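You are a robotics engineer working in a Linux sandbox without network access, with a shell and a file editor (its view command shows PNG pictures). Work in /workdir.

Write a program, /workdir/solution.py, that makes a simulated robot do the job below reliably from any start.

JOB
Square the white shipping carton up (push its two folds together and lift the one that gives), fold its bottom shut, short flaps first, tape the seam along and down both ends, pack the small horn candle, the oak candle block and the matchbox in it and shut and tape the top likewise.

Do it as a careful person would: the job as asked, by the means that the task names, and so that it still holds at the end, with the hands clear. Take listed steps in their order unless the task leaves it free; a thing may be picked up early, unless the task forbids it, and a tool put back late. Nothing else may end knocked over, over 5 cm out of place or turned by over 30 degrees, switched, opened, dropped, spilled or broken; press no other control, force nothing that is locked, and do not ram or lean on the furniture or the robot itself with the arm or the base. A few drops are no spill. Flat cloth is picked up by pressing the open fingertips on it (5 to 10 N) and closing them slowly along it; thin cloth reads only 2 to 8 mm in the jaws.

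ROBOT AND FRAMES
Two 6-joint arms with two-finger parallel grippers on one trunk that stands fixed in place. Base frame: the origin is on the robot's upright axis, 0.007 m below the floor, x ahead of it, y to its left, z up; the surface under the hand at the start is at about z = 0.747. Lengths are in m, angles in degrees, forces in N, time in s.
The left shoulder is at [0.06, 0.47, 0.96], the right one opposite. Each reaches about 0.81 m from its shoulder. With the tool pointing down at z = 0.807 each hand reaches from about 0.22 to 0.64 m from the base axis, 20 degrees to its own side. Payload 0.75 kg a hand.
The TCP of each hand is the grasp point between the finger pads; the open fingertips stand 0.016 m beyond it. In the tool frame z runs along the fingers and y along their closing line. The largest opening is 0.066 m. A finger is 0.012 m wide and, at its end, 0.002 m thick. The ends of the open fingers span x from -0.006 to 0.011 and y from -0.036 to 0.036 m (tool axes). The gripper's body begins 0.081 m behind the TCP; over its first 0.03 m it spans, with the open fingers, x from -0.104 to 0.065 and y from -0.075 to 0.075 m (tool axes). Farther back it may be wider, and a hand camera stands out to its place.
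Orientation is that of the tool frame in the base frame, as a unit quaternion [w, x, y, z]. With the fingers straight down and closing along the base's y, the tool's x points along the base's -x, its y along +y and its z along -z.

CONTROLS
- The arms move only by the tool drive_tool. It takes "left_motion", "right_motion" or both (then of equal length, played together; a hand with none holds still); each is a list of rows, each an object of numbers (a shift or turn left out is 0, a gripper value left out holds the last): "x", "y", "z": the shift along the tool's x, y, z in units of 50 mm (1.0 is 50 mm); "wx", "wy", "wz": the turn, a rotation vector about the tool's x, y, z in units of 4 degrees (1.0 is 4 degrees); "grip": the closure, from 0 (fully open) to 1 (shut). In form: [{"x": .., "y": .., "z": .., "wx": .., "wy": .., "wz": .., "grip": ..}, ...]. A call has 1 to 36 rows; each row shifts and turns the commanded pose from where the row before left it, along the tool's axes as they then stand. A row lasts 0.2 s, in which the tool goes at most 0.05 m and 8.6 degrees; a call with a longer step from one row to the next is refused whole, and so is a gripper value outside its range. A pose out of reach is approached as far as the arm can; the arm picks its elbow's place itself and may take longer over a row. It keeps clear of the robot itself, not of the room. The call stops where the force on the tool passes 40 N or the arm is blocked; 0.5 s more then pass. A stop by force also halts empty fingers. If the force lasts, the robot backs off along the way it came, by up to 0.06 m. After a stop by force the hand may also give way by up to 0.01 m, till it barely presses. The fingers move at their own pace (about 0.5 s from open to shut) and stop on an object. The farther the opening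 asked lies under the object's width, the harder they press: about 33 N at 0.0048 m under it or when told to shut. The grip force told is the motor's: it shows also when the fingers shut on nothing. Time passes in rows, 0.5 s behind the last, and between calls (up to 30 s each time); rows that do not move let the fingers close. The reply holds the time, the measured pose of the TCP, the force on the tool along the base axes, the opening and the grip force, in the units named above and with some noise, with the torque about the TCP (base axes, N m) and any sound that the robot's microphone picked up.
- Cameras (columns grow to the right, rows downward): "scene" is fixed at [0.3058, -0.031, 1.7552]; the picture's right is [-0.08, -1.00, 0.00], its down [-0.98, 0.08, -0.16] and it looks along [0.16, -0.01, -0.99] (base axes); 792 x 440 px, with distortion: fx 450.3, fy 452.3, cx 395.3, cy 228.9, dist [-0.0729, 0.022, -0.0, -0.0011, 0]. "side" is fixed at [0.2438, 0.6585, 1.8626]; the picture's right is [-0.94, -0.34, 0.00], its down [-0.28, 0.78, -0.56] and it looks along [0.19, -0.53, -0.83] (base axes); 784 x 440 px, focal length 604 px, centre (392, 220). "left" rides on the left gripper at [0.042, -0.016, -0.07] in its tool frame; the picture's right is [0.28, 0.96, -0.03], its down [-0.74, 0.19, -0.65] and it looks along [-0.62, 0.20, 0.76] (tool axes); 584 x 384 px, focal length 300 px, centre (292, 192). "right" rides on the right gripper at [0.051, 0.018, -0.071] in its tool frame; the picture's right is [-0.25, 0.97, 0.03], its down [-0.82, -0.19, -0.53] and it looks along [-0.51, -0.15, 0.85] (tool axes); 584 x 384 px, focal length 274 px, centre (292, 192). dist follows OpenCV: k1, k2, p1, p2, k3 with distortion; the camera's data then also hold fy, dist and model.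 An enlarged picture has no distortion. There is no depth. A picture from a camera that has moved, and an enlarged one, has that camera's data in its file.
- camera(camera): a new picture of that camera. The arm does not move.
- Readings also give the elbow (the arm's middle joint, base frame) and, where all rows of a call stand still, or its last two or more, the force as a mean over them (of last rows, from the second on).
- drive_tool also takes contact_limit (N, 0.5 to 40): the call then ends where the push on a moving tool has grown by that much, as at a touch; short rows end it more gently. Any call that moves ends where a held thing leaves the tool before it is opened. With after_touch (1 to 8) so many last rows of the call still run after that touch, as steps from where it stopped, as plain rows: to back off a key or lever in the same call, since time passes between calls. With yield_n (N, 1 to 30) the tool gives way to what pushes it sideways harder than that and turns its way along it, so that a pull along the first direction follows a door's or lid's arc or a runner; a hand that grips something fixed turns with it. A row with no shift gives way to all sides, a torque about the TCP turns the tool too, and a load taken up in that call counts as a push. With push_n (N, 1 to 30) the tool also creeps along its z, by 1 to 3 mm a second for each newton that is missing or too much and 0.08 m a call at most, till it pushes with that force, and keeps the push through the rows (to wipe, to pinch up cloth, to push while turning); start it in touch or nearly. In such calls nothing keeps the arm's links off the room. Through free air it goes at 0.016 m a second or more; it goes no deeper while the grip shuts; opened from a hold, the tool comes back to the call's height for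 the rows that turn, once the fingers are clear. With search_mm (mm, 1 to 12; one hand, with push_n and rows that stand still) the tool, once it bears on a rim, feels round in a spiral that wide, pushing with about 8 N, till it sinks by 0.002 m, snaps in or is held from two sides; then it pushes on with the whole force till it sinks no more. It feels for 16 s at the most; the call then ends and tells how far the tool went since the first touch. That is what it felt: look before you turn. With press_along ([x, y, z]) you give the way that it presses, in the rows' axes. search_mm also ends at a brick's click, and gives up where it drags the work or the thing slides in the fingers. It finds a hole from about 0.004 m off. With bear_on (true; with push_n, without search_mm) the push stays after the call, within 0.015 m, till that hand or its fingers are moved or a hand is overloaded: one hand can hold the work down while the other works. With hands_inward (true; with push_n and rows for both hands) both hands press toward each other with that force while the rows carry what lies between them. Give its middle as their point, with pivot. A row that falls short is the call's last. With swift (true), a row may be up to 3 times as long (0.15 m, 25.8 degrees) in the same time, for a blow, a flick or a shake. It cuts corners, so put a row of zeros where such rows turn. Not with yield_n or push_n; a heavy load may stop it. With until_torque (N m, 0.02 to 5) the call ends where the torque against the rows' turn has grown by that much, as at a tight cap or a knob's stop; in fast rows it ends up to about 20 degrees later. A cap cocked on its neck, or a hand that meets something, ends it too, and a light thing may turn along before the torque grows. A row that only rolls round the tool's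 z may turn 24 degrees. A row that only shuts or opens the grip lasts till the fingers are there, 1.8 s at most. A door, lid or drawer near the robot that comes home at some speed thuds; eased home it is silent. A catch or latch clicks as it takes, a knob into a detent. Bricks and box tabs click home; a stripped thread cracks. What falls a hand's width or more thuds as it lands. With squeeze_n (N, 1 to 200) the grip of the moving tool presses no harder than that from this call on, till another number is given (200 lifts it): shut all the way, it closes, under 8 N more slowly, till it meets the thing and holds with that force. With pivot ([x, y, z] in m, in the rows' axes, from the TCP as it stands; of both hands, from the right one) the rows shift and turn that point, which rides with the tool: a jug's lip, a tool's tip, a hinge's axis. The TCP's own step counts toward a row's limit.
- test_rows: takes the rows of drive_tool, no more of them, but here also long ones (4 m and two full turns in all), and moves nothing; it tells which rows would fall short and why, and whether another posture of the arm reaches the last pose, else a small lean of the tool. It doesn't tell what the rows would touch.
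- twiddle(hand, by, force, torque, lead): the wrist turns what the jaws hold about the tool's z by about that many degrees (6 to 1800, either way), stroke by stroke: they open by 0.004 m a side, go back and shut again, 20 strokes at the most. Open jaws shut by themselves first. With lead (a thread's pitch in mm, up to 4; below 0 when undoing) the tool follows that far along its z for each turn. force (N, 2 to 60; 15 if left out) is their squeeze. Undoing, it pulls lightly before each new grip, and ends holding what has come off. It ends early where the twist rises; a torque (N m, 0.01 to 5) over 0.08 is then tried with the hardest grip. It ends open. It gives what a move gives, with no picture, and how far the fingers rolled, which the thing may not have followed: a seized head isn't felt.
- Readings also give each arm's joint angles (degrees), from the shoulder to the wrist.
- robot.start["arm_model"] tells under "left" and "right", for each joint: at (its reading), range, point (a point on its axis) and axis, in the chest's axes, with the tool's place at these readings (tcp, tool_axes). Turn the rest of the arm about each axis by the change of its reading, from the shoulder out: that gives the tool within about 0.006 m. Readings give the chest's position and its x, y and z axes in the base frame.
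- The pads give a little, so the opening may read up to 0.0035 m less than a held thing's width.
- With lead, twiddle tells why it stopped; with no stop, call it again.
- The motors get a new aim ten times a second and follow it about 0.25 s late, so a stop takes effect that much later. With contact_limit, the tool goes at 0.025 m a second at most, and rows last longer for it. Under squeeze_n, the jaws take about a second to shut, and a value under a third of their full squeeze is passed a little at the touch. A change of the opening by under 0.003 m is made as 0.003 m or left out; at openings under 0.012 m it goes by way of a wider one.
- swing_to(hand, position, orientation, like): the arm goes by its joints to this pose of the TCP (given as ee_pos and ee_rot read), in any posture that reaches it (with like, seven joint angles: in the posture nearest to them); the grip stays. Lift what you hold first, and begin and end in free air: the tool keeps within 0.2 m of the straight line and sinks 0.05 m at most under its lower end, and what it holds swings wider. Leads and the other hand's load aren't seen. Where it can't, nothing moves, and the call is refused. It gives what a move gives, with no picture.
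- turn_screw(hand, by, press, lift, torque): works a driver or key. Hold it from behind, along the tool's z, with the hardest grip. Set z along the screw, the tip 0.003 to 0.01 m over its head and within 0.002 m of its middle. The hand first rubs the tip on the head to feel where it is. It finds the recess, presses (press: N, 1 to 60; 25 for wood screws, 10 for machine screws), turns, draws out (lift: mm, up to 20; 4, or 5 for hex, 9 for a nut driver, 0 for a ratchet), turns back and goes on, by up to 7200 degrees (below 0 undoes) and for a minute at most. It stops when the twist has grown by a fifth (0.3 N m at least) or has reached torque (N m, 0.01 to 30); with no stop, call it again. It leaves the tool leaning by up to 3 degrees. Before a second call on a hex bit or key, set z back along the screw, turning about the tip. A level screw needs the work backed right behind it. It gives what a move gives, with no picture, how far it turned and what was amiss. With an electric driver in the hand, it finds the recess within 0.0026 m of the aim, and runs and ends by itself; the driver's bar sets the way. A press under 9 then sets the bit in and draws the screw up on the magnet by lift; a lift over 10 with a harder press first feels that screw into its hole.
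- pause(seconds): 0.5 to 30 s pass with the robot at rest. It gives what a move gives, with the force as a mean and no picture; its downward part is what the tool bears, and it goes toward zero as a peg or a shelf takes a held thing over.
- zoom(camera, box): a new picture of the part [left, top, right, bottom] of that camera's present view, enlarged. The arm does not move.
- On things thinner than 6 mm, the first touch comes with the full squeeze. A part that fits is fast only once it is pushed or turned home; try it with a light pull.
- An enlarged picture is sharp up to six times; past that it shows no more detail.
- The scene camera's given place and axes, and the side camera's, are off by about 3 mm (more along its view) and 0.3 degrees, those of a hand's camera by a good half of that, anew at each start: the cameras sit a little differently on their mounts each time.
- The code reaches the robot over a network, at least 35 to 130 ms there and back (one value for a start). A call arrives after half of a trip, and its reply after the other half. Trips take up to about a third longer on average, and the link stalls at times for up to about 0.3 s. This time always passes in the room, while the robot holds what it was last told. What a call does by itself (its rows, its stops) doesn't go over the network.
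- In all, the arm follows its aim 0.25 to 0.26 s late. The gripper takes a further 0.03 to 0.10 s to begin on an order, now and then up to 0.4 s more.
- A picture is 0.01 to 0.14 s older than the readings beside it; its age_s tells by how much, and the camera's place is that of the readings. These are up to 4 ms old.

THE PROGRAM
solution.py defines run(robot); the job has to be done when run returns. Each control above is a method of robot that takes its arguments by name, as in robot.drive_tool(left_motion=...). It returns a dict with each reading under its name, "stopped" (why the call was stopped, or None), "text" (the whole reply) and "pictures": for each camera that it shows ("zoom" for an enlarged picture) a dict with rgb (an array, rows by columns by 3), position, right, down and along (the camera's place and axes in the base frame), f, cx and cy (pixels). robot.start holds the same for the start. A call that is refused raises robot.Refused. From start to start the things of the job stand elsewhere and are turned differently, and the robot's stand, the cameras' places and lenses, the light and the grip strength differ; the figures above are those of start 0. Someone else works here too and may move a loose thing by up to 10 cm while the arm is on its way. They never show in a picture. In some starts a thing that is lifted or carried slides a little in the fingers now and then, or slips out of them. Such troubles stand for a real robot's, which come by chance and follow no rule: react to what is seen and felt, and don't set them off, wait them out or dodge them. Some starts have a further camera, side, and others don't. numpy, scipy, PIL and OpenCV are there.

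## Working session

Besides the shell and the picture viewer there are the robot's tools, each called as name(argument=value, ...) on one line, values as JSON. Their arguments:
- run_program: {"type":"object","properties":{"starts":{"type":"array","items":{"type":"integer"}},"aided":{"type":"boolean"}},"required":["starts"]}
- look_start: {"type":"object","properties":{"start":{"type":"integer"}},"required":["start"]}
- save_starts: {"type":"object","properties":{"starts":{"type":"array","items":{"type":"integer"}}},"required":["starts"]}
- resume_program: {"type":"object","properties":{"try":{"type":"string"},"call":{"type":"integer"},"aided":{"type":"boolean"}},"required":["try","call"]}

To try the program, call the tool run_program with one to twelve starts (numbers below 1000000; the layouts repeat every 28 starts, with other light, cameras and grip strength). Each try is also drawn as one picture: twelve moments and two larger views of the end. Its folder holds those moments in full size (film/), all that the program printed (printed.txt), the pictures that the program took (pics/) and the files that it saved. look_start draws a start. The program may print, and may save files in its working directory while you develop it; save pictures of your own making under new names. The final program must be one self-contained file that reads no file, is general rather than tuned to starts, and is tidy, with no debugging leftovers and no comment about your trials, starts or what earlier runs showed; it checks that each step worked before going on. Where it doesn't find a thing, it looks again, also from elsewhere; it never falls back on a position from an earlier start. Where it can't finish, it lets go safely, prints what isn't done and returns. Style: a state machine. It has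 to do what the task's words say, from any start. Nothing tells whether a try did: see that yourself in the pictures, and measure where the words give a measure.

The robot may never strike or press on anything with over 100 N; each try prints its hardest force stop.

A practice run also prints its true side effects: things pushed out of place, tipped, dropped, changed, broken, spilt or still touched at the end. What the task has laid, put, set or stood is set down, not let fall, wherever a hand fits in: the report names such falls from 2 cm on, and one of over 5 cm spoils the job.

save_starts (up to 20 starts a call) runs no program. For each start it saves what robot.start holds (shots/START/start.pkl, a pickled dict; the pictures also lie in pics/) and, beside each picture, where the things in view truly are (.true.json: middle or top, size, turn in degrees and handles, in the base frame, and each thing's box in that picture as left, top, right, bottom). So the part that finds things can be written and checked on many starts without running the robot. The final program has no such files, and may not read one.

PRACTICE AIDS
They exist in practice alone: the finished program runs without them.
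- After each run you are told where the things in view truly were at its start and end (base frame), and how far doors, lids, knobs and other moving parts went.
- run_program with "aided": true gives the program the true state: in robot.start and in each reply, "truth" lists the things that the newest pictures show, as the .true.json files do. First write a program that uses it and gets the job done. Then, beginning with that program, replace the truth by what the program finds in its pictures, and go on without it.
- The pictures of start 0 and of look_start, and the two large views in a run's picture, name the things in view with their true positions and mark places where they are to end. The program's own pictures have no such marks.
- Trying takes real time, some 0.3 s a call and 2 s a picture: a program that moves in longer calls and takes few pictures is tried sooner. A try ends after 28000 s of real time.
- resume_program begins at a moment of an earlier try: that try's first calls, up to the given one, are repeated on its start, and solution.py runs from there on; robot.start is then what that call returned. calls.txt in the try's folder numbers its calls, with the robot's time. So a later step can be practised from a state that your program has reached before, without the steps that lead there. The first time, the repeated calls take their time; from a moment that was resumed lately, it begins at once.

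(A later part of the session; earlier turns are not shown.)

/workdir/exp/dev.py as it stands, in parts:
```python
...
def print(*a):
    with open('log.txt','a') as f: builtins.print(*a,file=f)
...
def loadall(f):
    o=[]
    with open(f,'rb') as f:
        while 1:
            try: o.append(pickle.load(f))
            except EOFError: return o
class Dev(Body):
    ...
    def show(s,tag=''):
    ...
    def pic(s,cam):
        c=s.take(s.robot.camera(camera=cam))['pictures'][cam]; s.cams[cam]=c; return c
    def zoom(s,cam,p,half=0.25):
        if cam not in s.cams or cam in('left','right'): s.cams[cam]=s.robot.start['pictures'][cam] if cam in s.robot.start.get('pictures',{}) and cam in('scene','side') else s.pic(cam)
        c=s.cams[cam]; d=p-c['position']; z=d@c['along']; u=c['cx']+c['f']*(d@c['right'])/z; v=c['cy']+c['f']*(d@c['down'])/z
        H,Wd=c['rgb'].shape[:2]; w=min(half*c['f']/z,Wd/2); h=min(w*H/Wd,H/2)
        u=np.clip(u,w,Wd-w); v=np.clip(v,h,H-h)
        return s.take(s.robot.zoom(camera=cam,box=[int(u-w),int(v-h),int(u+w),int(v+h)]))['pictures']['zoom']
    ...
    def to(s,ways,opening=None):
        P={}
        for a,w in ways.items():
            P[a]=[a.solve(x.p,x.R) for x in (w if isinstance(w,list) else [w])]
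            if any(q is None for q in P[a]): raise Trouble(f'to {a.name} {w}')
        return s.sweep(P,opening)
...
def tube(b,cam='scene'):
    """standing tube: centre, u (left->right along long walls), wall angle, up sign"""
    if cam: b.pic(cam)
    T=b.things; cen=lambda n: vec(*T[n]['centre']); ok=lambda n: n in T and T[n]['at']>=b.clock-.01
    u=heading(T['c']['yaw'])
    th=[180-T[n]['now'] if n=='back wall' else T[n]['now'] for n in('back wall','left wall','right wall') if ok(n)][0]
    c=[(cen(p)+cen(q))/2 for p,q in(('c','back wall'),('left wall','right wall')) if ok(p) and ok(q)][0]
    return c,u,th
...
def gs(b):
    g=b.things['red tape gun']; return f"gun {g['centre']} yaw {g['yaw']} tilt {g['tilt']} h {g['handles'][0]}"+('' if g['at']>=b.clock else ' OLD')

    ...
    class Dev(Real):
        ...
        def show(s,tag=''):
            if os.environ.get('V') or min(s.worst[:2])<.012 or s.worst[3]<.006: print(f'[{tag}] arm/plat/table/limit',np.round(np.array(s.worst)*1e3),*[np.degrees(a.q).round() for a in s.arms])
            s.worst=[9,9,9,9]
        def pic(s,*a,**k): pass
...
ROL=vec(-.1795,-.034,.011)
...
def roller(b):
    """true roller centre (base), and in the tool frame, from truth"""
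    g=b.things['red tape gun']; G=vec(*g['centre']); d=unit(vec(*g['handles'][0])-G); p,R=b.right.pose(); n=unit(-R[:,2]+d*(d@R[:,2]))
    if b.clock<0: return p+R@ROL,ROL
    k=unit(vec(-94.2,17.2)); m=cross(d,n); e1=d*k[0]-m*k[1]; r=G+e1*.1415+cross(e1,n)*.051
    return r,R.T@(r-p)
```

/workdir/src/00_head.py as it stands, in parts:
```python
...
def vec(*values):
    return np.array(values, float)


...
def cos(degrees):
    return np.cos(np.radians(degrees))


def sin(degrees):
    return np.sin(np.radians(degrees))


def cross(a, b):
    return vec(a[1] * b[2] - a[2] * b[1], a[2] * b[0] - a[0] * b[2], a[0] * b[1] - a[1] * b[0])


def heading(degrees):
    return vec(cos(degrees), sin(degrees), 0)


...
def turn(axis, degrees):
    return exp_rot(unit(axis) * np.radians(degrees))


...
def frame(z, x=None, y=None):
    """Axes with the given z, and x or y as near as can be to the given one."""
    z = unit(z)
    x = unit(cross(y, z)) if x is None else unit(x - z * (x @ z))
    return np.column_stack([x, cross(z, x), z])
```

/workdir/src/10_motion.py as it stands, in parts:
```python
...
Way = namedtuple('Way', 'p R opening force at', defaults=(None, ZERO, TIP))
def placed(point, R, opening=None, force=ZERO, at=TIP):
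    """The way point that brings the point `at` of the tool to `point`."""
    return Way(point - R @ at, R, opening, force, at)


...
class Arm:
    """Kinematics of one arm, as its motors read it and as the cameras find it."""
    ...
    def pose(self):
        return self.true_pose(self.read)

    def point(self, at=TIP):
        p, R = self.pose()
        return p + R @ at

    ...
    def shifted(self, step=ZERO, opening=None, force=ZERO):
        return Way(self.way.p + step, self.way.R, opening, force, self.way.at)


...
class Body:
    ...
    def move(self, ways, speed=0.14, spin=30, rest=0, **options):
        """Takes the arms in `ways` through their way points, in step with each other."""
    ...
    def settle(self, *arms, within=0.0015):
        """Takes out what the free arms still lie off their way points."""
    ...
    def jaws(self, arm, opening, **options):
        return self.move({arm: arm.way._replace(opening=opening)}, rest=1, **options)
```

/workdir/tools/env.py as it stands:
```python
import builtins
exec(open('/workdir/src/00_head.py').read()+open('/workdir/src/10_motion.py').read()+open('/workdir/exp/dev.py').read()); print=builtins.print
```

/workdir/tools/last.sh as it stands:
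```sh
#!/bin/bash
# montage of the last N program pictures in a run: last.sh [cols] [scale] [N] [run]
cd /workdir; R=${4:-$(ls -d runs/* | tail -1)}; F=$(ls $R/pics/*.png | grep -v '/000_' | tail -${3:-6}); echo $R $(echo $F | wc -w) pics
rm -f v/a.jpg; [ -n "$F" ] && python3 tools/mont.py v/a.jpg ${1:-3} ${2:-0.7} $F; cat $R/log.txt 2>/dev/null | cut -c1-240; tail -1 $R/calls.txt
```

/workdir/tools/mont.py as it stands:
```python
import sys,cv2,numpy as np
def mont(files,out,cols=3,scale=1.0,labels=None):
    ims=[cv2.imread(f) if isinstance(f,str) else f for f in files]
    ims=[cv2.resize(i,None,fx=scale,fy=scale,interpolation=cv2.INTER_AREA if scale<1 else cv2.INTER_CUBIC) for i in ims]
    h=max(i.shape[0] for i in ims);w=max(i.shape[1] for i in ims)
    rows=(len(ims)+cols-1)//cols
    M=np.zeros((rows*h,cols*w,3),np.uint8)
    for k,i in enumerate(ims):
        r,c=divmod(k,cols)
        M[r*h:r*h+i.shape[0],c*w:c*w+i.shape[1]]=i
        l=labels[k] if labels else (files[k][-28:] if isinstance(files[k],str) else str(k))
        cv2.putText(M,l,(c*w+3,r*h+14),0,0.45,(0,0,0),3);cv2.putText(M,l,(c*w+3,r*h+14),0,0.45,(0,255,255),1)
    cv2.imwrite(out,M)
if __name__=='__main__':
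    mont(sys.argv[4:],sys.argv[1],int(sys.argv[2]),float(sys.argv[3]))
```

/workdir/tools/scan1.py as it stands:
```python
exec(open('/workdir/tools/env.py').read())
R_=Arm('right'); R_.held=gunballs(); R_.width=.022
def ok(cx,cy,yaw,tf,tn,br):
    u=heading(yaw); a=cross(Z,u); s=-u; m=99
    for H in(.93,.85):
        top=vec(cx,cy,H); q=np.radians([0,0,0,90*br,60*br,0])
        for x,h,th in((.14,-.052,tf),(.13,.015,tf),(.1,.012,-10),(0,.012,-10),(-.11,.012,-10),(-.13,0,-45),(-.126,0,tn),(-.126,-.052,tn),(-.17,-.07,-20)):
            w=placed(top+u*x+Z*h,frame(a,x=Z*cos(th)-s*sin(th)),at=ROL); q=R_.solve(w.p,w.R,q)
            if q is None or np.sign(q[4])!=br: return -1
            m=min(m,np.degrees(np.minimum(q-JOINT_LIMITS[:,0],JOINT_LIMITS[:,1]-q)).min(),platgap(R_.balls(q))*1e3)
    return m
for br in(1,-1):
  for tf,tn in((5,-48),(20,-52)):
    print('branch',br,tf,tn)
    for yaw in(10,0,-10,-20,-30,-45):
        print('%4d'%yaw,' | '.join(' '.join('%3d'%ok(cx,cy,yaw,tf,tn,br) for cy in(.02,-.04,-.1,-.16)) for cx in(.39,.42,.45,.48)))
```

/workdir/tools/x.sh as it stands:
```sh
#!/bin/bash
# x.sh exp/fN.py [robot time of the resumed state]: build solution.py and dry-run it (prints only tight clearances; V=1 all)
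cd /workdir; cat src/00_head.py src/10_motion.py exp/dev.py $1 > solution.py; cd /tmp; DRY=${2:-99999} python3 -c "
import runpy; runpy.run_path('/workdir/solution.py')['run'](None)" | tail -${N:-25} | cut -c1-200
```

View /workdir/v/a.jpg

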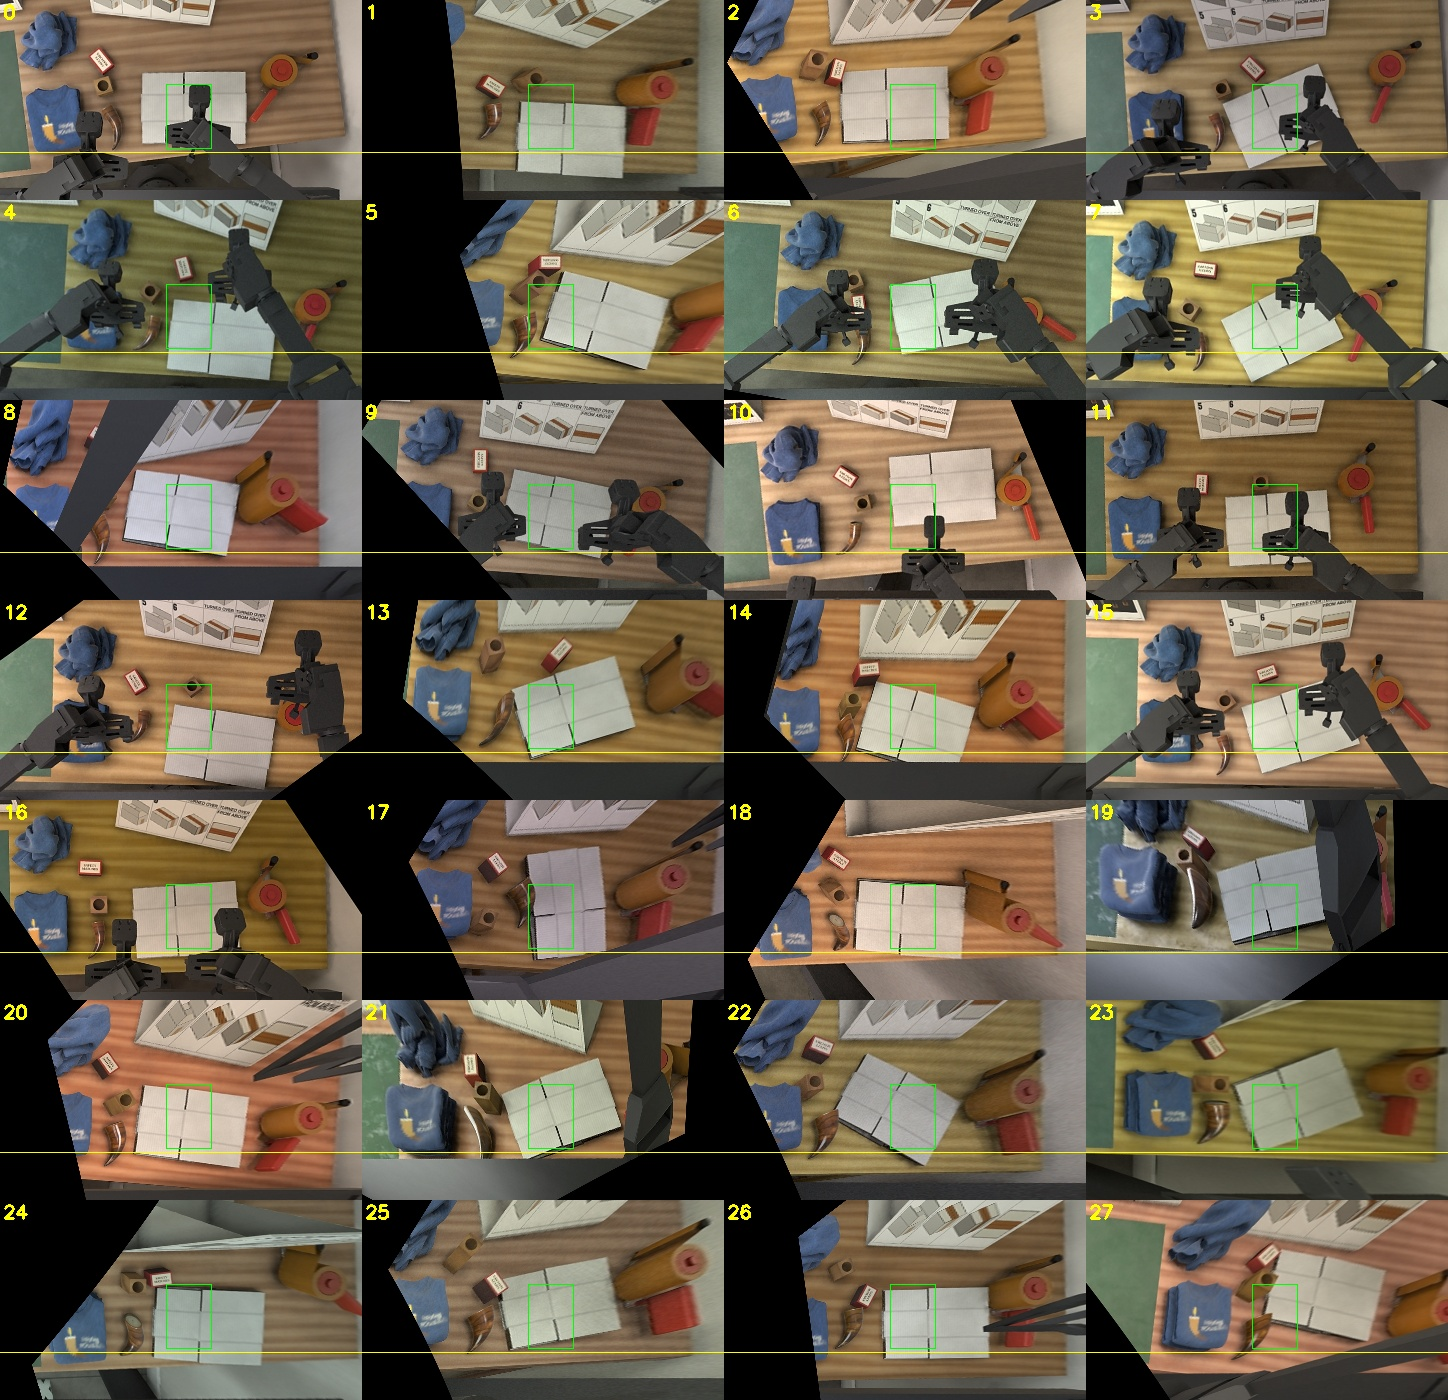

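```bash
cd /workdir
cat > exp/g6.py <<'E'
def main(robot):
    b=Dev(robot,resume='030'); L,Rr=b.arms; c,u=vec(.4105,-.0515,.874),heading(1); a=cross(Z,u); top=c+Z*.0525; s=-u; Rr.bias*=0; b.mem.update(c=c,u=u)
    def w(x,z,th,fx=0,fz=0): return placed(top+(u*x+Z*z)/1e3,frame(a,x=Z*cos(th)-s*sin(th)),force=u*fx+Z*fz,at=ROL)
    def go(tag,*ws,speed=.04):
        b.move({Rr:list(ws)},speed=speed); b.pic('right'); r,t=roller(b); p,R=Rr.pose()
        if b.clock<0: return b.show(tag)
        print(tag,b.clock,'read',((Rr.point(ROL)-top)*1e3).round(),'true',((r-top)*1e3).round(),(t*1e3).round(),Rr.force.round(),'T %.2f'%((Rr.torque-cross(R@Rr.load[1],-Z*4.5))@a),Rr.width)
    go('pre',w(140,-52,5))
    for f in(1,2,3,4,5): go(f'wall{f}',w(126,-52+2*f,5,-f))
    for z in(-25,-8): go('up',w(126,z,5,-5))
    go('corner',w(126,0,5,-2),w(122,14,0),w(104,14,-8),w(103,12,-10,0,-8))
    go('half',w(20,12,-5,0,-8))
    TL=vec(.011,0,.016); RL=frame(-Z*cos(55)-a*sin(55),x=-Z); PL=top+a*.052
    b.move({L:L.shifted(Z*.04+s*.03)},speed=.05); b.to({L:[L.shifted(a*.12),placed(PL+Z*.05+a*.05,RL,at=TL),placed(PL+Z*.03,RL,at=TL)]}); b.move({L:[placed(PL,RL,at=TL),placed(PL,RL,at=TL,force=-Z*18)]},speed=.05)
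    go('end',w(-103,12,-12,0,-8))
    go('corner',w(-106,13,-15),w(-120,12,-30),w(-128,-2,-48),w(-126,-8,-48,5))
    go('down',w(-126,-30,-48,5)); go('down',w(-126,-52,-48,5))
    go('off',w(-135,-55,-48)); go('off',w(-145,-62,-48)); go('off',w(-155,-69,-48)); go('off',w(-165,-76,-48))
    b.zoom('scene',top,.2)
    b.move({L:L.shifted(Z*.06+a*.08)}); b.move({Rr:[w(-160,60,-40),w(0,100,-20)]}); b.move({Rr:Rr.shifted(-a*.12)})
    b.to({L:Way(vec(.23,.04,.90),frame(heading(-50)-Z*.9,x=-Z))}); b.pic('left'); b.show('near')
    b.to({L:[Way(vec(.4,.12,1.),frame(heading(-70)-Z*.9,x=-Z)),Way(vec(.58,.06,.89),frame(heading(-88)-Z*.2,x=X))]}); b.pic('left')
E
tools/x.sh exp/g6.py 447.5
```

```text
(no output)
```

resume_program(try="030_start72", call=213, aided=true)

```text
start 72: the program ran to its end; ended at 511 s after 49 calls; force stops 0; side effects: order gun is still touched; picture: runs/034_start72/film.png
truly, at the start (base frame, m): white shipping carton middle [0.413, -0.042, 0.749], turned -86.0 degrees; small horn candle middle [0.347, 0.204, 0.761], turned 101.0 degrees; white shipping carton inside top [0.369, -0.044, 0.826], turned -86.0 degrees; oak candle block middle [0.468, 0.191, 0.767], turned 91.0 degrees; matchbox middle [0.601, 0.223, 0.758], turned -92.0 degrees; white shipping carton left bottom flap middle [0.326, -0.012, 0.756], turned to 0.0 degrees (shut 90.0, open 0.0); white shipping carton front bottom flap middle [0.325, -0.047, 0.749], turned to 0.0 degrees (shut 90.0, open 0.0); folded blue t-shirt middle [0.407, 0.388, 0.779], turned -87.0 degrees; white shipping carton back bottom flap middle [0.334, -0.197, 0.759], turned to 0.0 degrees (shut 90.0, open 0.0); white shipping carton left wall middle [0.411, -0.007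, 0.756], turned to 2.0 degrees (shut 90.0, open 0.0); folded blue t-shirt middle [0.417, 0.392, 0.758], turned -90.0 degrees; white shipping carton back wall middle [0.423, -0.191, 0.759], turned to 178.0 degrees (shut 90.0, open 0.0); white shipping carton left top flap middle [0.496, -0.001, 0.756], turned to 0.0 degrees (shut 90.0, open 0.0); white shipping carton front top flap middle [0.502, -0.036, 0.749], turned to 0.0 degrees (shut 90.0, open 0.0); white shipping carton back top flap middle [0.512, -0.185, 0.759], turned to 0.0 degrees (shut 90.0, open 0.0)
truly, at the end (base frame, m): white shipping carton middle [0.288, -0.146, 0.874], turned 2.0 degrees; small horn candle middle [0.347, 0.204, 0.761], turned 101.0 degrees; white shipping carton inside top [0.285, -0.069, 0.919], turned 2.0 degrees; oak candle block middle [0.468, 0.191, 0.767], turned 91.0 degrees; matchbox middle [0.601, 0.223, 0.758], turned -92.0 degrees; red tape gun middle [0.422, -0.177, 1.158], turned -5.0 degrees; white shipping carton right wall middle [0.399, -0.064, 0.874], turned to 87.6 degrees (shut 90.0, open 0.0); white shipping carton right top flap middle [0.399, -0.064, 0.789], turned to 0.9 degrees (shut 90.0, open 0.0); white shipping carton right bottom flap middle [0.361, -0.064, 0.921], turned to 90.0 degrees (shut 90.0, open 0.0); carton leaflet middle [0.8, -0.091, 0.88], turned -102.0 degrees; white shipping carton back wall middle [0.287, 0.008, 0.874], turned to 92.4 degrees (shut 90.0, open 0.0); white shipping carton back bottom flap middle [0.289, -0.03, 0.925], turned to 90.3 degrees (shut 90.0, open 0.0); white shipping carton front bottom flap middle [0.286, -0.108, 0.925], turned to 90.3 degrees (shut 90.0, open 0.0); white shipping carton back top flap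 middle [0.287, 0.007, 0.785], turned to 1.0 degrees (shut 90.0, open 0.0); white shipping carton left bottom flap middle [0.214, -0.073, 0.921], turned to 90.0 degrees (shut 90.0, open 0.0); blue t-shirt middle [0.684, 0.384, 0.779], its own corners (two of the hem, then the upper outer ends) [[0.763, 0.391, 0.749], [0.691, 0.381, 0.749], [0.632, 0.482, 0.749], [0.74, 0.309, 0.749]], the middle of its top edge [0.6, 0.405, 0.753], 20% lying open
truly, parts that move: white shipping carton left bottom flap turns from 90 (shut) to 0 (open) degrees: 0 at the start, 0 to 90.1 on the way, 90 at the end; white shipping carton front bottom flap turns from 90 (shut) to 0 (open) degrees: 0 at the start, 0 to 90.3 on the way, 90.3 at the end; white shipping carton back bottom flap turns from 90 (shut) to 0 (open) degrees: 0 at the start, 0 to 90.3 on the way, 90.3 at the end; white shipping carton left wall turns from 90 (shut) to 0 (open) degrees: 2 at the start, 2 to 87.7 on the way, 87.6 at the end; white shipping carton back wall turns from 90 (shut) to 0 (open) degrees: 178 at the start, 92.3 to 178 on the way, 92.4 at the end; white shipping carton left top flap turns from 90 (shut) to 0 (open) degrees: 0 at the start, -1.1 to 0.3 on the way, 0.3 at the end; white shipping carton front top flap turns from 90 (shut) to 0 (open) degrees: 0 at the start, 0 to 0 on the way, 0 at the end; white shipping carton back top flap turns from 90 (shut) to 0 (open) degrees: 0 at the start, 0 to 1.8 on the way, 1 at the end
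```

```bash
cd /workdir && tools/last.sh 3 0.7 3
```

```text
runs/034_start72 3 pics
pre 448.4 read [140.   3. -53.] true [136.   3. -59.] [-186.  -38.   11.] [-21.  -7.  -3.] T -0.04 0.0217
wall1 449.4 read [129.   3. -50.] true [125.   3. -56.] [-186.  -37.   10.] [25. 10. -6.] T -0.26 0.0217
wall2 450.3 read [128.   4. -46.] true [126.   4. -52.] [-186.  -36.   11.] [21.  8. -8.] T -0.44 0.0217
wall3 451.1 read [127.   4. -45.] true [126.   4. -51.] [-186.  -34.   11.] [  6.   0. -10.] T -0.63 0.0217
wall4 451.9 read [126.   4. -44.] true [127.   3. -52.] [-187.  -33.    9.] [ 13.   3. -10.] T -0.68 0.0217
wall5 452.8 read [125.   5. -40.] true [126.   5. -47.] [-187.  -33.   11.] [16.  5. -9.] T -0.68 0.0217
  ! 454.0 heard: rip
up 454.0 read [123.   4. -24.] true [126.   2. -33.] [-187.  -30.   10.] [  7.   1. -12.] T -0.83 0.0217
up 455.3 read [123.   4.  -5.] true [126.   5. -13.] [-187.  -30.   11.] [  4.   0. -10.] T -0.71 0.0217
  ! 458.5 heard: rip
corner 458.5 read [112.  -2.  17.] true [115.  -0.  10.] [-187.  -32.   12.] [14.  5.  4.] T -0.50 0.0217
  ! 461.4 heard: rip
half 461.4 read [ 53. -25.  -8.] true [124. -22. -10.] [-190.   37.   16.] [22.  4. -7.] T -1.40 0.0278
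  ! 463.0 heard: snap
end 474.7 read [-79. -15.   6.] true [ -5. -10.   7.] [-197.   38.   18.] [11.  3.  1.] T -1.37 0.0275
corner 479.8 read [-106.   -2.   13.] true [-83. -11.  12.] [-198.  -19.    2.] [2. 2. 5.] T -0.93 0.0222
down 481.0 read [-103.   -2.   -5.] true [-69. -10.  12.] [-197.    0.    4.] [ 0. -0.  9.] T -1.14 0.024
down 482.3 read [-102.   -0.  -23.] true [-55.  -9.  12.] [-195.   22.    4.] [0. 0. 8.] T -1.57 0.026
  ! 483.3 heard: rip
off 483.3 read [-123.    6.  -30.] true [-71.  -0.  10.] [-195.   30.    5.] [3. 1. 9.] T -1.62 0.027
off 484.3 read [-131.    6.  -36.] true [-76.  -2.  11.] [-193.   38.    4.] [3. 1. 8.] T -1.69 0.028
off 485.4 read [-142.    7.  -42.] true [-82.   1.  13.] [-193.   46.    6.] [3. 1. 9.] T -1.85 0.029
  ! 486.4 heard: rip
off 486.4 read [-151.    9.  -47.] true [-91.   3.  11.] [-192.   49.    8.] [ 3.  1. 10.] T -2.09 0.0295
  ! 491.7 heard: snap
[near] t=498.3 L e=[3 0 2] r=0.7 F=[ 4 -9 -2] w=66 R e=[ 3 -1  0] r=0.3 F=[10  3 -3] w=22 | c=[0.288, -0.145, 0.874] 2 90 bbf=90 btf=1 fbf=90 lbf=90 lw=88 rbf=90 
262 511.4 s camera
```

View /workdir/v/a.jpg

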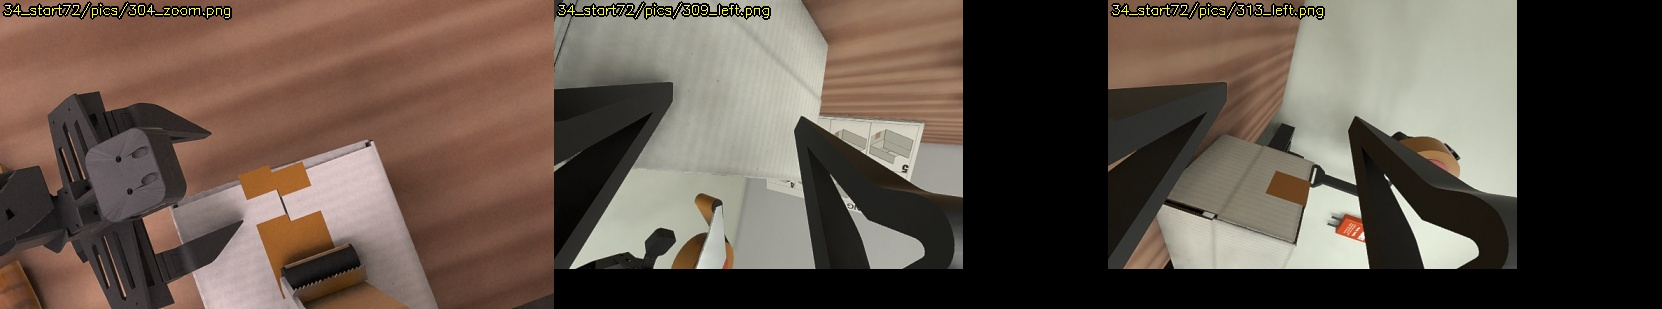

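```bash
cd /workdir && python3 - <<'E'
exec(open('/workdir/tools/env.py').read())
class B: pass
for e in loadall('runs/030_start72/state.pkl')[3:8]:
    b=B(); b.right=Arm('right'); b.right.__dict__.update(e[1][1]); b.things=e[3]; b.clock=1
    if 431<e[0]<432: keep=b.right
    if e[3]['red tape gun']['at']>431: b.right=keep; print(e[0],roller(b)[1],e[3]['red tape gun']); break
d=[]
for f in glob.glob('shots/*/pics/*scene.true.json'):
    for g in json.load(open(f))['things']:
        if g['name']=='red tape gun': v=vec(*g['handles'][0])-g['centre']; e1=heading(g['yaw']); d.append([v@e1,v@cross(e1,Z)])
print(np.mean(d,0),np.std(d,0))
E
cat > exp/g6.py <<'E'
def main(robot):
    b=Dev(robot,resume='030'); L,Rr=b.arms; c,u=vec(.4105,-.0515,.874),heading(1); a=cross(Z,u); top=c+Z*.0525; s=-u; Rr.bias*=0; b.mem.update(c=c,u=u); ROL[:2]=-.186,-.037
    def w(x,z,th,fx=0,fz=0): return placed(top+(u*x+Z*z)/1e3,frame(a,x=Z*cos(th)-s*sin(th)),force=u*fx+Z*fz,at=ROL)
    def go(tag,*ws,speed=.04):
        b.move({Rr:list(ws)},speed=speed); b.pic('right'); r,t=roller(b); p,R=Rr.pose()
        if b.clock<0: return b.show(tag)
        print(tag,b.clock,'read',((Rr.point(ROL)-top)*1e3).round(),'true',((r-top)*1e3).round(),(t*1e3).round(),Rr.force.round(),'T %.2f'%((Rr.torque-cross(R@Rr.load[1],-Z*4.5))@a),Rr.width)
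    go('pre',w(140,-34,5))
    for f in(1,2,3,4,6): go(f'wall{f}',w(126,-34,5,-f))
    for z in(-25,-8): go('up',w(126,z,5,-6))
    go('corner',w(128,-6,5),w(126,24,0),w(101,24,-8),w(101,12,-10),w(101,12,-10,0,-9))
    go('half',w(40,12,-8,0,-9))
    TL=vec(.011,0,.016); RL=frame(-Z*cos(55)-a*sin(55),x=-Z); PL=top+a*.052
    b.move({L:L.shifted(Z*.04+s*.03)},speed=.05); b.to({L:[L.shifted(a*.12),placed(PL+Z*.05+a*.05,RL,at=TL),placed(PL+Z*.03,RL,at=TL)]}); b.move({L:[placed(PL,RL,at=TL),placed(PL,RL,at=TL,force=-Z*18)]},speed=.05)
    go('end',w(-101,12,-12,0,-9))
    go('corner',w(-101,19,-15),w(-122,16,-35),w(-132,-8,-55)); go('in',w(-126,-8,-55,7))
    go('down',w(-126,-22,-55,7)); go('down',w(-126,-35,-55,7)); go('down',w(-126,-52,-55,7)); go('back',w(-126,-38,-55,7))
    for k in range(1,6): go('off',w(-126-12*k,-38-5*k,-55+8*k))
    b.zoom('scene',top,.2)
    b.move({L:L.shifted(Z*.06+a*.08)}); b.move({Rr:[w(-160,60,-20),w(0,100,-20)]}); b.move({Rr:Rr.shifted(-a*.12)})
    b.to({L:Way(vec(.23,.04,.90),frame(heading(-50)-Z*.9,x=-Z))}); b.pic('left'); b.show('near')
    b.to({L:[Way(vec(.4,.12,1.),frame(heading(-70)-Z*.9,x=-Z)),Way(vec(.58,.06,.89),frame(heading(-88)-Z*.2,x=X))]}); b.pic('left')
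E
tools/x.sh exp/g6.py 447.5
```

```text
431.9 [-0.18   -0.0341  0.0104] {'name': 'red tape gun', 'centre': [0.469, -0.412, 0.976], 'size': [0.307, 0.125, 0.058], 'yaw': 24.0, 'tilt': 1, 'foot_top_z': [0.945, 1.007], 'handles': [[0.391, -0.466, 0.977]], 'at': 431.9}
[-0.0935  0.017 ] [0.0004 0.0006]
```

resume_program(try="030_start72", call=213, aided=true)

```text
start 72: the program ran to its end; ended at 519 s after 59 calls; force stops 1, the hardest at 40 N; side effects: order gun is still touched; picture: runs/035_start72/film.png
truly, at the start (base frame, m): white shipping carton middle [0.413, -0.042, 0.749], turned -86.0 degrees; small horn candle middle [0.347, 0.204, 0.761], turned 101.0 degrees; white shipping carton inside top [0.369, -0.044, 0.826], turned -86.0 degrees; oak candle block middle [0.468, 0.191, 0.767], turned 91.0 degrees; matchbox middle [0.601, 0.223, 0.758], turned -92.0 degrees; white shipping carton left bottom flap middle [0.326, -0.012, 0.756], turned to 0.0 degrees (shut 90.0, open 0.0); white shipping carton front bottom flap middle [0.325, -0.047, 0.749], turned to 0.0 degrees (shut 90.0, open 0.0); folded blue t-shirt middle [0.407, 0.388, 0.779], turned -87.0 degrees; white shipping carton back bottom flap middle [0.334, -0.197, 0.759], turned to 0.0 degrees (shut 90.0, open 0.0); white shipping carton left wall middle [0.411, -0.007, 0.756], turned to 2.0 degrees (shut 90.0, open 0.0); folded blue t-shirt middle [0.417, 0.392, 0.758], turned -90.0 degrees; white shipping carton back wall middle [0.423, -0.191, 0.759], turned to 178.0 degrees (shut 90.0, open 0.0); white shipping carton left top flap middle [0.496, -0.001, 0.756], turned to 0.0 degrees (shut 90.0, open 0.0); white shipping carton front top flap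 middle [0.502, -0.036, 0.749], turned to 0.0 degrees (shut 90.0, open 0.0); white shipping carton back top flap middle [0.512, -0.185, 0.759], turned to 0.0 degrees (shut 90.0, open 0.0)
truly, at the end (base frame, m): white shipping carton middle [0.41, -0.129, 0.874], turned 1.0 degrees; small horn candle middle [0.347, 0.204, 0.761], turned 101.0 degrees; white shipping carton inside top [0.408, -0.052, 0.919], turned 1.0 degrees; oak candle block middle [0.468, 0.191, 0.767], turned 91.0 degrees; matchbox middle [0.601, 0.223, 0.758], turned -92.0 degrees; red tape gun middle [0.414, -0.176, 1.175], turned 3.0 degrees; white shipping carton right wall middle [0.523, -0.05, 0.874], turned to 87.4 degrees (shut 90.0, open 0.0); white shipping carton right bottom flap middle [0.485, -0.049, 0.921], turned to 90.0 degrees (shut 90.0, open 0.0); white shipping carton right top flap middle [0.522, -0.05, 0.789], turned to 0.9 degrees (shut 90.0, open 0.0); white shipping carton back wall middle [0.412, 0.024, 0.874], turned to 92.6 degrees (shut 90.0, open 0.0); white shipping carton back bottom flap middle [0.413, -0.014, 0.926], turned to 87.7 degrees (shut 90.0, open 0.0); white shipping carton back top flap middle [0.412, 0.024, 0.785], turned to 0.7 degrees (shut 90.0, open 0.0); white shipping carton front bottom flap middle [0.409, -0.091, 0.926], turned to 88.0 degrees (shut 90.0, open 0.0); carton leaflet middle [0.8, -0.091, 0.88], turned -102.0 degrees; white shipping carton left bottom flap middle [0.337, -0.056, 0.921], turned to 89.9 degrees (shut 90.0, open 0.0); white shipping carton left wall middle [0.299, -0.055, 0.874], turned to 87.4 degrees (shut 90.0, open 0.0)
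truly, parts that move: white shipping carton left bottom flap turns from 90 (shut) to 0 (open) degrees: 0 at the start, 0 to 90 on the way, 89.9 at the end; white shipping carton front bottom flap turns from 90 (shut) to 0 (open) degrees: 0 at the start, 0 to 90.3 on the way, 88 at the end; white shipping carton back bottom flap turns from 90 (shut) to 0 (open) degrees: 0 at the start, 0 to 90.3 on the way, 87.7 at the end; white shipping carton left wall turns from 90 (shut) to 0 (open) degrees: 2 at the start, 2 to 87.4 on the way, 87.4 at the end; white shipping carton back wall turns from 90 (shut) to 0 (open) degrees: 178 at the start, 92.6 to 178 on the way, 92.6 at the end; white shipping carton left top flap turns from 90 (shut) to 0 (open) degrees: 0 at the start, -1.1 to 0 on the way, -1.1 at the end; white shipping carton front top flap turns from 90 (shut) to 0 (open) degrees: 0 at the start, 0 to 2.6 on the way, 1.7 at the end; white shipping carton back top flap turns from 90 (shut) to 0 (open) degrees: 0 at the start, 0 to 1.8 on the way, 0.7 at the end
```

```bash
cd /workdir && tools/last.sh 3 0.7 3
```

```text
runs/035_start72 3 pics
pre 448.9 read [142.   2. -34.] true [142.   2. -34.] [-186.  -37.   11.] [-18.  -6.  -3.] T 0.03 0.0217
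STOPPED 450.1 stopped in row 2 (right hand): the force on the tool passed its limit at 40 N (the readings are from after the stop); the commanded pose is now the measured one
wall1 451.6 read [128.   1. -60.] true [128.   1. -60.] [-186.  -37.   11.] [22.  7. -8.] T -0.14 0.0217
wall2 453.1 read [124.   3. -34.] true [125.   3. -34.] [-187.  -36.   11.] [27.  8. -6.] T -0.31 0.0217
wall3 453.9 read [123.   3. -34.] true [127.   3. -34.] [-186.  -34.   10.] [ 2.  1. -9.] T -0.60 0.0217
wall4 454.8 read [123.   3. -33.] true [127.   2. -34.] [-187.  -33.   10.] [18.  5. -6.] T -0.51 0.0217
wall6 455.8 read [121.   5. -32.] true [127.   3. -34.] [-188.  -31.    9.] [ 1. -2. -8.] T -0.85 0.0217
  ! 456.9 heard: rip
up 456.9 read [120.   5. -24.] true [127.   3. -27.] [-188.  -30.    9.] [  6.   0. -12.] T -0.85 0.0217
  ! 458.1 heard: rip
up 458.1 read [119.   5.  -5.] true [127.   4.  -8.] [-188.  -29.    9.] [  4.   0. -11.] T -0.76 0.0217
  ! 462.6 heard: rip
corner 462.6 read [103.   0.  16.] true [107.   0.  17.] [-186.  -32.   11.] [6. 1. 5.] T 0.08 0.0217
  ! 464.8 heard: rip
half 464.8 read [49. -1. 15.] true [54. -3. 14.] [-187.  -32.    9.] [11.  4.  5.] T -0.11 0.0217
  ! 471.6 heard: rip
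  ! 478.4 heard: rip, rip, rip
end 478.4 read [-94.  -3.  14.] true [-91.  -3.  14.] [-187.  -33.   11.] [6. 4. 4.] T -0.21 0.0217
corner 484.4 read [-131.   -2.   -9.] true [-130.   -3.   -6.] [-185.  -34.   10.] [ 3.  0. -1.] T 0.12 0.0217
  ! 485.4 heard: rip
in 485.4 read [-118.   -5.   -4.] true [-125.   -6.  -11.] [-184.  -47.   10.] [-10.  -6.  -2.] T 0.50 0.0225
down 486.5 read [-116.   -6.  -19.] true [-125.   -8.  -28.] [-184.  -49.    9.] [-4.  0.  3.] T 0.62 0.0225
down 487.5 read [-116.   -6.  -33.] true [-125.   -8.  -42.] [-184.  -49.    9.] [-3.  0.  3.] T 0.63 0.0225
  ! 488.8 heard: rip
down 488.8 read [-116.   -5.  -49.] true [-126.   -8.  -58.] [-183.  -51.    8.] [-4.  1.  2.] T 0.60 0.0225
back 489.8 read [-115.   -7.  -36.] true [-125.   -8.  -46.] [-183.  -51.   10.] [ -4.   1. -14.] T 0.50 0.0225
off 491.0 read [-137.   -3.  -42.] true [-151.   -5.  -52.] [-182.  -54.   10.] [ -0.   0. -11.] T -0.04 0.0225
off 492.1 read [-150.   -2.  -48.] true [-163.   -3.  -54.] [-183.  -51.   10.] [ -0.   1. -13.] T -0.05 0.0225
off 493.1 read [-162.   -4.  -53.] true [-175.   -6.  -58.] [-184.  -51.    9.] [-4. -5. -5.] T -0.01 0.0225
off 494.2 read [-175.   -3.  -58.] true [-190.   -5.  -62.] [-183.  -52.    9.] [-6. -5. -2.] T -0.05 0.0225
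off 495.2 read [-186.   -3.  -63.] true [-201.   -6.  -65.] [-184.  -52.    8.] [-6. -7. -2.] T -0.02 0.0225
  ! 499.7 heard: snap
[near] t=506.3 L e=[ 4 -1  3] r=0.8 F=[ 2 -8 -2] w=66 R e=[ 2 -2  1] r=0.4 F=[10  3 -3] w=22 | c=[0.41, -0.129, 0.874] 1 90 bbf=88 fbf=88 ftf=2 lbf=90 ltf=-1 lw=87 rbf=90 
272 519.4 s camera
```

View /workdir/v/a.jpg

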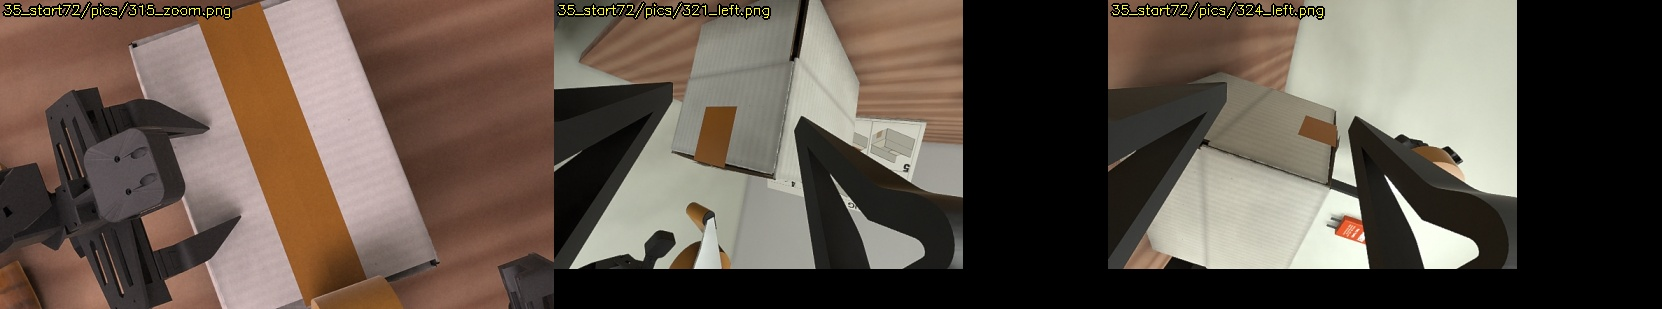

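```bash
cd /workdir
python3 - <<'E'
import json,glob,numpy as np
for n in('small horn candle','oak candle block','matchbox','carton leaflet'):
    o=[]
    for i in range(28):
        t=[t for f in glob.glob(f'/workdir/shots/{i}/pics/*.true.json') for t in json.load(open(f))['things'] if t['name']==n]
        if t: o.append(t[0]['size']+[t[0]['tilt'],np.ptp(t[0]['foot_top_z'])]+t[0]['centre'][:2]+[min(np.hypot(t[0]['centre'][0]-.06,t[0]['centre'][1]-s) for s in(.47,-.47))])
    o=np.array(o); print(n,len(o),o.min(0).round(3),o.max(0).round(3)); 
    if n!='carton leaflet': print('  reach',np.sort(o[:,-1]).round(2))
E
cat > exp/g7.py <<'E'
def main(robot):
    b=Dev(robot,resume='035'); L,Rr=b.arms; T=vec(.004,0,.016); L.bias*=0; Rr.bias*=0
    G,e1=vec(.469,-.413,.777),heading(24); e2=cross(e1,Z); P=G-e1*.048+e2*.017-Z*.005; R=frame(-Z,x=-e1)
    b.move({Rr:placed(P+Z*.15,R,at=T),L:Way(vec(.45,.16,.95),frame(-Y-Z*.5,x=X))}); b.move({Rr:placed(P,R,at=T)},speed=.06); Rr.load=None; Rr.held=np.zeros((0,4)); b.jaws(Rr,.05); b.move({Rr:Rr.shifted(Z*.15)})
    c,u,th=tube(b); print(gs(b)); a=cross(Z,u); C=c-Z*.028; TC=vec(.005,0,.016)
    def ways(f,up=0,out=0,F=0):
        W={}; Q=turn(a,-f)
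        for h in b.arms:
            o=-a*h.sign; R=frame(-o*cos(30*cos(f))-Q@Z*sin(30*cos(f)),x=Q@Z)
            W[h]=placed(C+o*(.079+.006*abs(sin(30*cos(f)))+out)+Z*up,R,.066,at=TC,force=-o*F)
        return W
    def seq(ws): return {h:[w[h] for w in ws] for h in b.arms}
    b.to(ways(0,.08,.05),.066); b.show('to'); b.move(ways(0,0,.015)); b.settle(L,Rr); b.move(seq([ways(0),ways(0,F=8)]),speed=.04); b.pic('scene'); b.show('clamp')
    b.move(ways(0,.09,F=8),speed=.08); b.pic('scene'); b.show('up')
    b.move(seq([ways(f,.09,F=8) for f in range(15,91,15)])); b.zoom('scene',c,.3); b.show('90')
    b.move(seq([ways(f,.09,F=8) for f in range(105,181,15)])); b.pic('scene'); b.show('180')
    b.move(ways(180,-.02,F=8),speed=.08); b.zoom('scene',c,.3); b.show('down')
    b.move(seq([ways(180,-.02),ways(180,-.01,.03),ways(180,.12,.04)]))
    c,u,th=tube(b); b.show('free')
    if b.clock<0: c=c-Z*.074
    if u[0]<0: u=-u
    a=cross(Z,u)
    def ways(f,r=.055,up=0,F=0):
        W={}
        for h in b.arms:
            o=-a*h.sign; H=c+o*.075+Z*.0505; d=Z*cos(f)-o*sin(f); n=o*cos(f)+Z*sin(f)
            W[h]=placed(H+d*.076+Z*up,frame(-Z*cos(22)-o*sin(22),x=-o),.06,at=vec(-.012,0,-.008),force=n*F)
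        return W
    b.to(ways(0,up=.07),.06); b.move(seq([ways(10,up=.04),ways(10)])); b.pic('scene'); b.show('in')
    for f in(-10,-20,-35): b.move(seq([ways(f+8,F=4),ways(f,F=4)]),speed=.05); b.pic('scene'); b.show(f'f{f}')
    b.move(seq([ways(-5),ways(-5,up=.06)])); b.move({h:h.shifted(-a*h.sign*.1) for h in b.arms}); b.zoom('scene',c,.3); b.show('end')
E
V=1 tools/x.sh exp/g7.py
```

```text
small horn candle 28 [ 8.00e-02  3.90e-02  1.17e-01  8.60e+01  5.90e-02  2.92e-01 -6.00e-03
  3.78e-01] [9.30e-02 4.50e-02 1.36e-01 8.60e+01 6.90e-02 4.58e-01 2.27e-01 6.14e-01]
  reach [0.38 0.38 0.39 0.41 0.41 0.42 0.42 0.43 0.45 0.45 0.46 0.46 0.47 0.47
 0.47 0.48 0.48 0.48 0.49 0.5  0.5  0.51 0.52 0.53 0.54 0.55 0.55 0.61]
oak candle block 28 [ 0.05   0.05   0.033  0.     0.033  0.392 -0.135  0.465] [0.058 0.058 0.039 0.    0.039 0.626 0.277 0.664]
  reach [0.47 0.49 0.49 0.5  0.5  0.53 0.54 0.54 0.55 0.56 0.57 0.57 0.58 0.58
 0.59 0.6  0.61 0.62 0.62 0.63 0.63 0.63 0.63 0.64 0.64 0.65 0.66 0.66]
matchbox 28 [ 0.07   0.045  0.02   0.     0.02   0.467 -0.125  0.576] [0.08  0.051 0.024 0.    0.024 0.685 0.234 0.699]
  reach [0.58 0.58 0.59 0.6  0.6  0.61 0.61 0.62 0.63 0.63 0.63 0.64 0.64 0.64
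 0.65 0.65 0.65 0.66 0.66 0.66 0.67 0.67 0.68 0.68 0.69 0.69 0.7  0.7 ]
gun [0.414, -0.176, 1.175] yaw 3.0 tilt 91 h [0.372, -0.177, 1.261]
[to] arm/plat/table/limit [261. 158.   3.  10.] [ 31.  22. 107.  79.  48.  66.] [ 16.  17. 115.  74.  61.  56.]
[clamp] arm/plat/table/limit [161. 170.  56.  31.] [ 37.  36. 101.  90.  44.  54.] [ 23.  31. 112.  86.  54.  44.]
[up] arm/plat/table/limit [161. 175.  71.  33.] [37. 25. 99. 77. 45. 73.] [ 23.  18. 110.  76.  56.  61.]
[90] arm/plat/table/limit [156. 177. 111.  30.] [ 34.  37. 103. 114.  69. -53.] [ 19.  32. 113. 104.  80. -57.]
[180] arm/plat/table/limit [156. 203. 112.  28.] [  37.   25.   98.   75.   45. -105.] [  24.   18.  110.   75.   56. -117.]
[down] arm/plat/table/limit [161. 169.  71.  29.] [  37.   38.  100.   91.   43. -127.] [  24.   33.  112.   87.   53. -138.]
[free] arm/plat/table/limit [161. 169.  71.  29.] [  33.   18.  102.   72.   49. -103.] [  18.   12.  111.   70.   61. -113.]
[in] arm/plat/table/limit [ 29. 221. 161.  27.] [ 50.  40.  59.  12.  65. 137.] [ 41.  25.  86.  19.  57. 121.]
[f-10] arm/plat/table/limit [ 45. 220. 161.  29.] [ 48.  35.  68.  14.  62. 134.] [ 38.  22.  90.  20.  57. 117.]
[f-20] arm/plat/table/limit [ 87. 219. 158.  32.] [ 47.  33.  72.  14.  61. 133.] [ 37.  21.  93.  20.  56. 115.]
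[f-35] arm/plat/table/limit [124. 215. 149.  35.] [ 46.  31.  77.  15.  58. 130.] [ 35.  20.  96.  21.  54. 112.]
[end] arm/plat/table/limit [ 69. 218. 155.  31.] [ 40.  19.  82.  15.  66. 127.] [ 27.   9.  96.  20.  66. 109.]Traceback (most recent call last):
  File "<stdin>", line 7, in <module>
    return umr_minimum(a, axis, None, out, keepdims, initial, where)
ValueError: zero-size array to reduction operation minimum which has no identity
```

resume_program(try="035_start72", call=272, aided=true)

```text
start 72: the program ran to its end; ended at 556 s after 26 calls; force stops 3, the hardest at 48 N; side effects: order box front bottom is still touched; picture: runs/036_start72/film.png
truly, at the start (base frame, m): white shipping carton middle [0.413, -0.042, 0.749], turned -86.0 degrees; small horn candle middle [0.347, 0.204, 0.761], turned 101.0 degrees; white shipping carton inside top [0.369, -0.044, 0.826], turned -86.0 degrees; oak candle block middle [0.468, 0.191, 0.767], turned 91.0 degrees; matchbox middle [0.601, 0.223, 0.758], turned -92.0 degrees; white shipping carton left bottom flap middle [0.326, -0.012, 0.756], turned to 0.0 degrees (shut 90.0, open 0.0); white shipping carton front bottom flap middle [0.325, -0.047, 0.749], turned to 0.0 degrees (shut 90.0, open 0.0); folded blue t-shirt middle [0.407, 0.388, 0.779], turned -87.0 degrees; white shipping carton back bottom flap middle [0.334, -0.197, 0.759], turned to 0.0 degrees (shut 90.0, open 0.0); white shipping carton left wall middle [0.411, -0.007, 0.756], turned to 2.0 degrees (shut 90.0, open 0.0); folded blue t-shirt middle [0.417, 0.392, 0.758], turned -90.0 degrees; white shipping carton back wall middle [0.423, -0.191, 0.759], turned to 178.0 degrees (shut 90.0,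 open 0.0); white shipping carton left top flap middle [0.496, -0.001, 0.756], turned to 0.0 degrees (shut 90.0, open 0.0); white shipping carton front top flap middle [0.502, -0.036, 0.749], turned to 0.0 degrees (shut 90.0, open 0.0); white shipping carton back top flap middle [0.512, -0.185, 0.759], turned to 0.0 degrees (shut 90.0, open 0.0)
truly, at the end (base frame, m): white shipping carton middle [0.484, -0.123, 0.874], turned 0.0 degrees; small horn candle middle [0.347, 0.204, 0.761], turned 101.0 degrees; white shipping carton inside top [0.484, -0.046, 0.919], turned 0.0 degrees; oak candle block middle [0.468, 0.191, 0.767], turned 91.0 degrees; matchbox middle [0.601, 0.223, 0.758], turned -92.0 degrees; white shipping carton left bottom flap middle [0.414, -0.047, 0.921], turned to 90.0 degrees (shut 90.0, open 0.0); white shipping carton front bottom flap middle [0.484, -0.084, 0.926], turned to 88.0 degrees (shut 90.0, open 0.0); white shipping carton back bottom flap middle [0.49, -0.007, 0.926], turned to 87.7 degrees (shut 90.0, open 0.0); white shipping carton left wall middle [0.375, -0.046, 0.874], turned to 87.4 degrees (shut 90.0, open 0.0); white shipping carton back wall middle [0.49, 0.031, 0.874], turned to 92.6 degrees (shut 90.0, open 0.0); white shipping carton right bottom flap middle [0.561, -0.044, 0.921], turned to 89.8 degrees (shut 90.0, open 0.0); white shipping carton left top flap middle [0.375, -0.046, 0.789], turned to -1.1 degrees (shut 90.0, open 0.0); white shipping carton back top flap middle [0.49, 0.03, 0.785], turned to 1.5 degrees (shut 90.0, open 0.0); white shipping carton right wall middle [0.599, -0.045, 0.874], turned to 87.4 degrees (shut 90.0, open 0.0); white shipping carton right top flap middle [0.599, -0.046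, 0.789], turned to 0.9 degrees (shut 90.0, open 0.0); red tape gun middle [0.472, -0.414, 0.777], turned 24.0 degrees
truly, parts that move: white shipping carton left bottom flap turns from 90 (shut) to 0 (open) degrees: 0 at the start, 0 to 99.4 on the way, 90 at the end; white shipping carton front bottom flap turns from 90 (shut) to 0 (open) degrees: 0 at the start, 0 to 90.3 on the way, 88 at the end; white shipping carton back bottom flap turns from 90 (shut) to 0 (open) degrees: 0 at the start, 0 to 90.3 on the way, 87.7 at the end; white shipping carton left wall turns from 90 (shut) to 0 (open) degrees: 2 at the start, 2 to 87.4 on the way, 87.4 at the end; white shipping carton back wall turns from 90 (shut) to 0 (open) degrees: 178 at the start, 92.6 to 178 on the way, 92.6 at the end; white shipping carton left top flap turns from 90 (shut) to 0 (open) degrees: 0 at the start, -1.1 to 0 on the way, -1.1 at the end; white shipping carton front top flap turns from 90 (shut) to 0 (open) degrees: 0 at the start, 0 to 2.6 on the way, 1.7 at the end; white shipping carton back top flap turns from 90 (shut) to 0 (open) degrees: 0 at the start, -0.4 to 4.4 on the way, 1.5 at the end
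```

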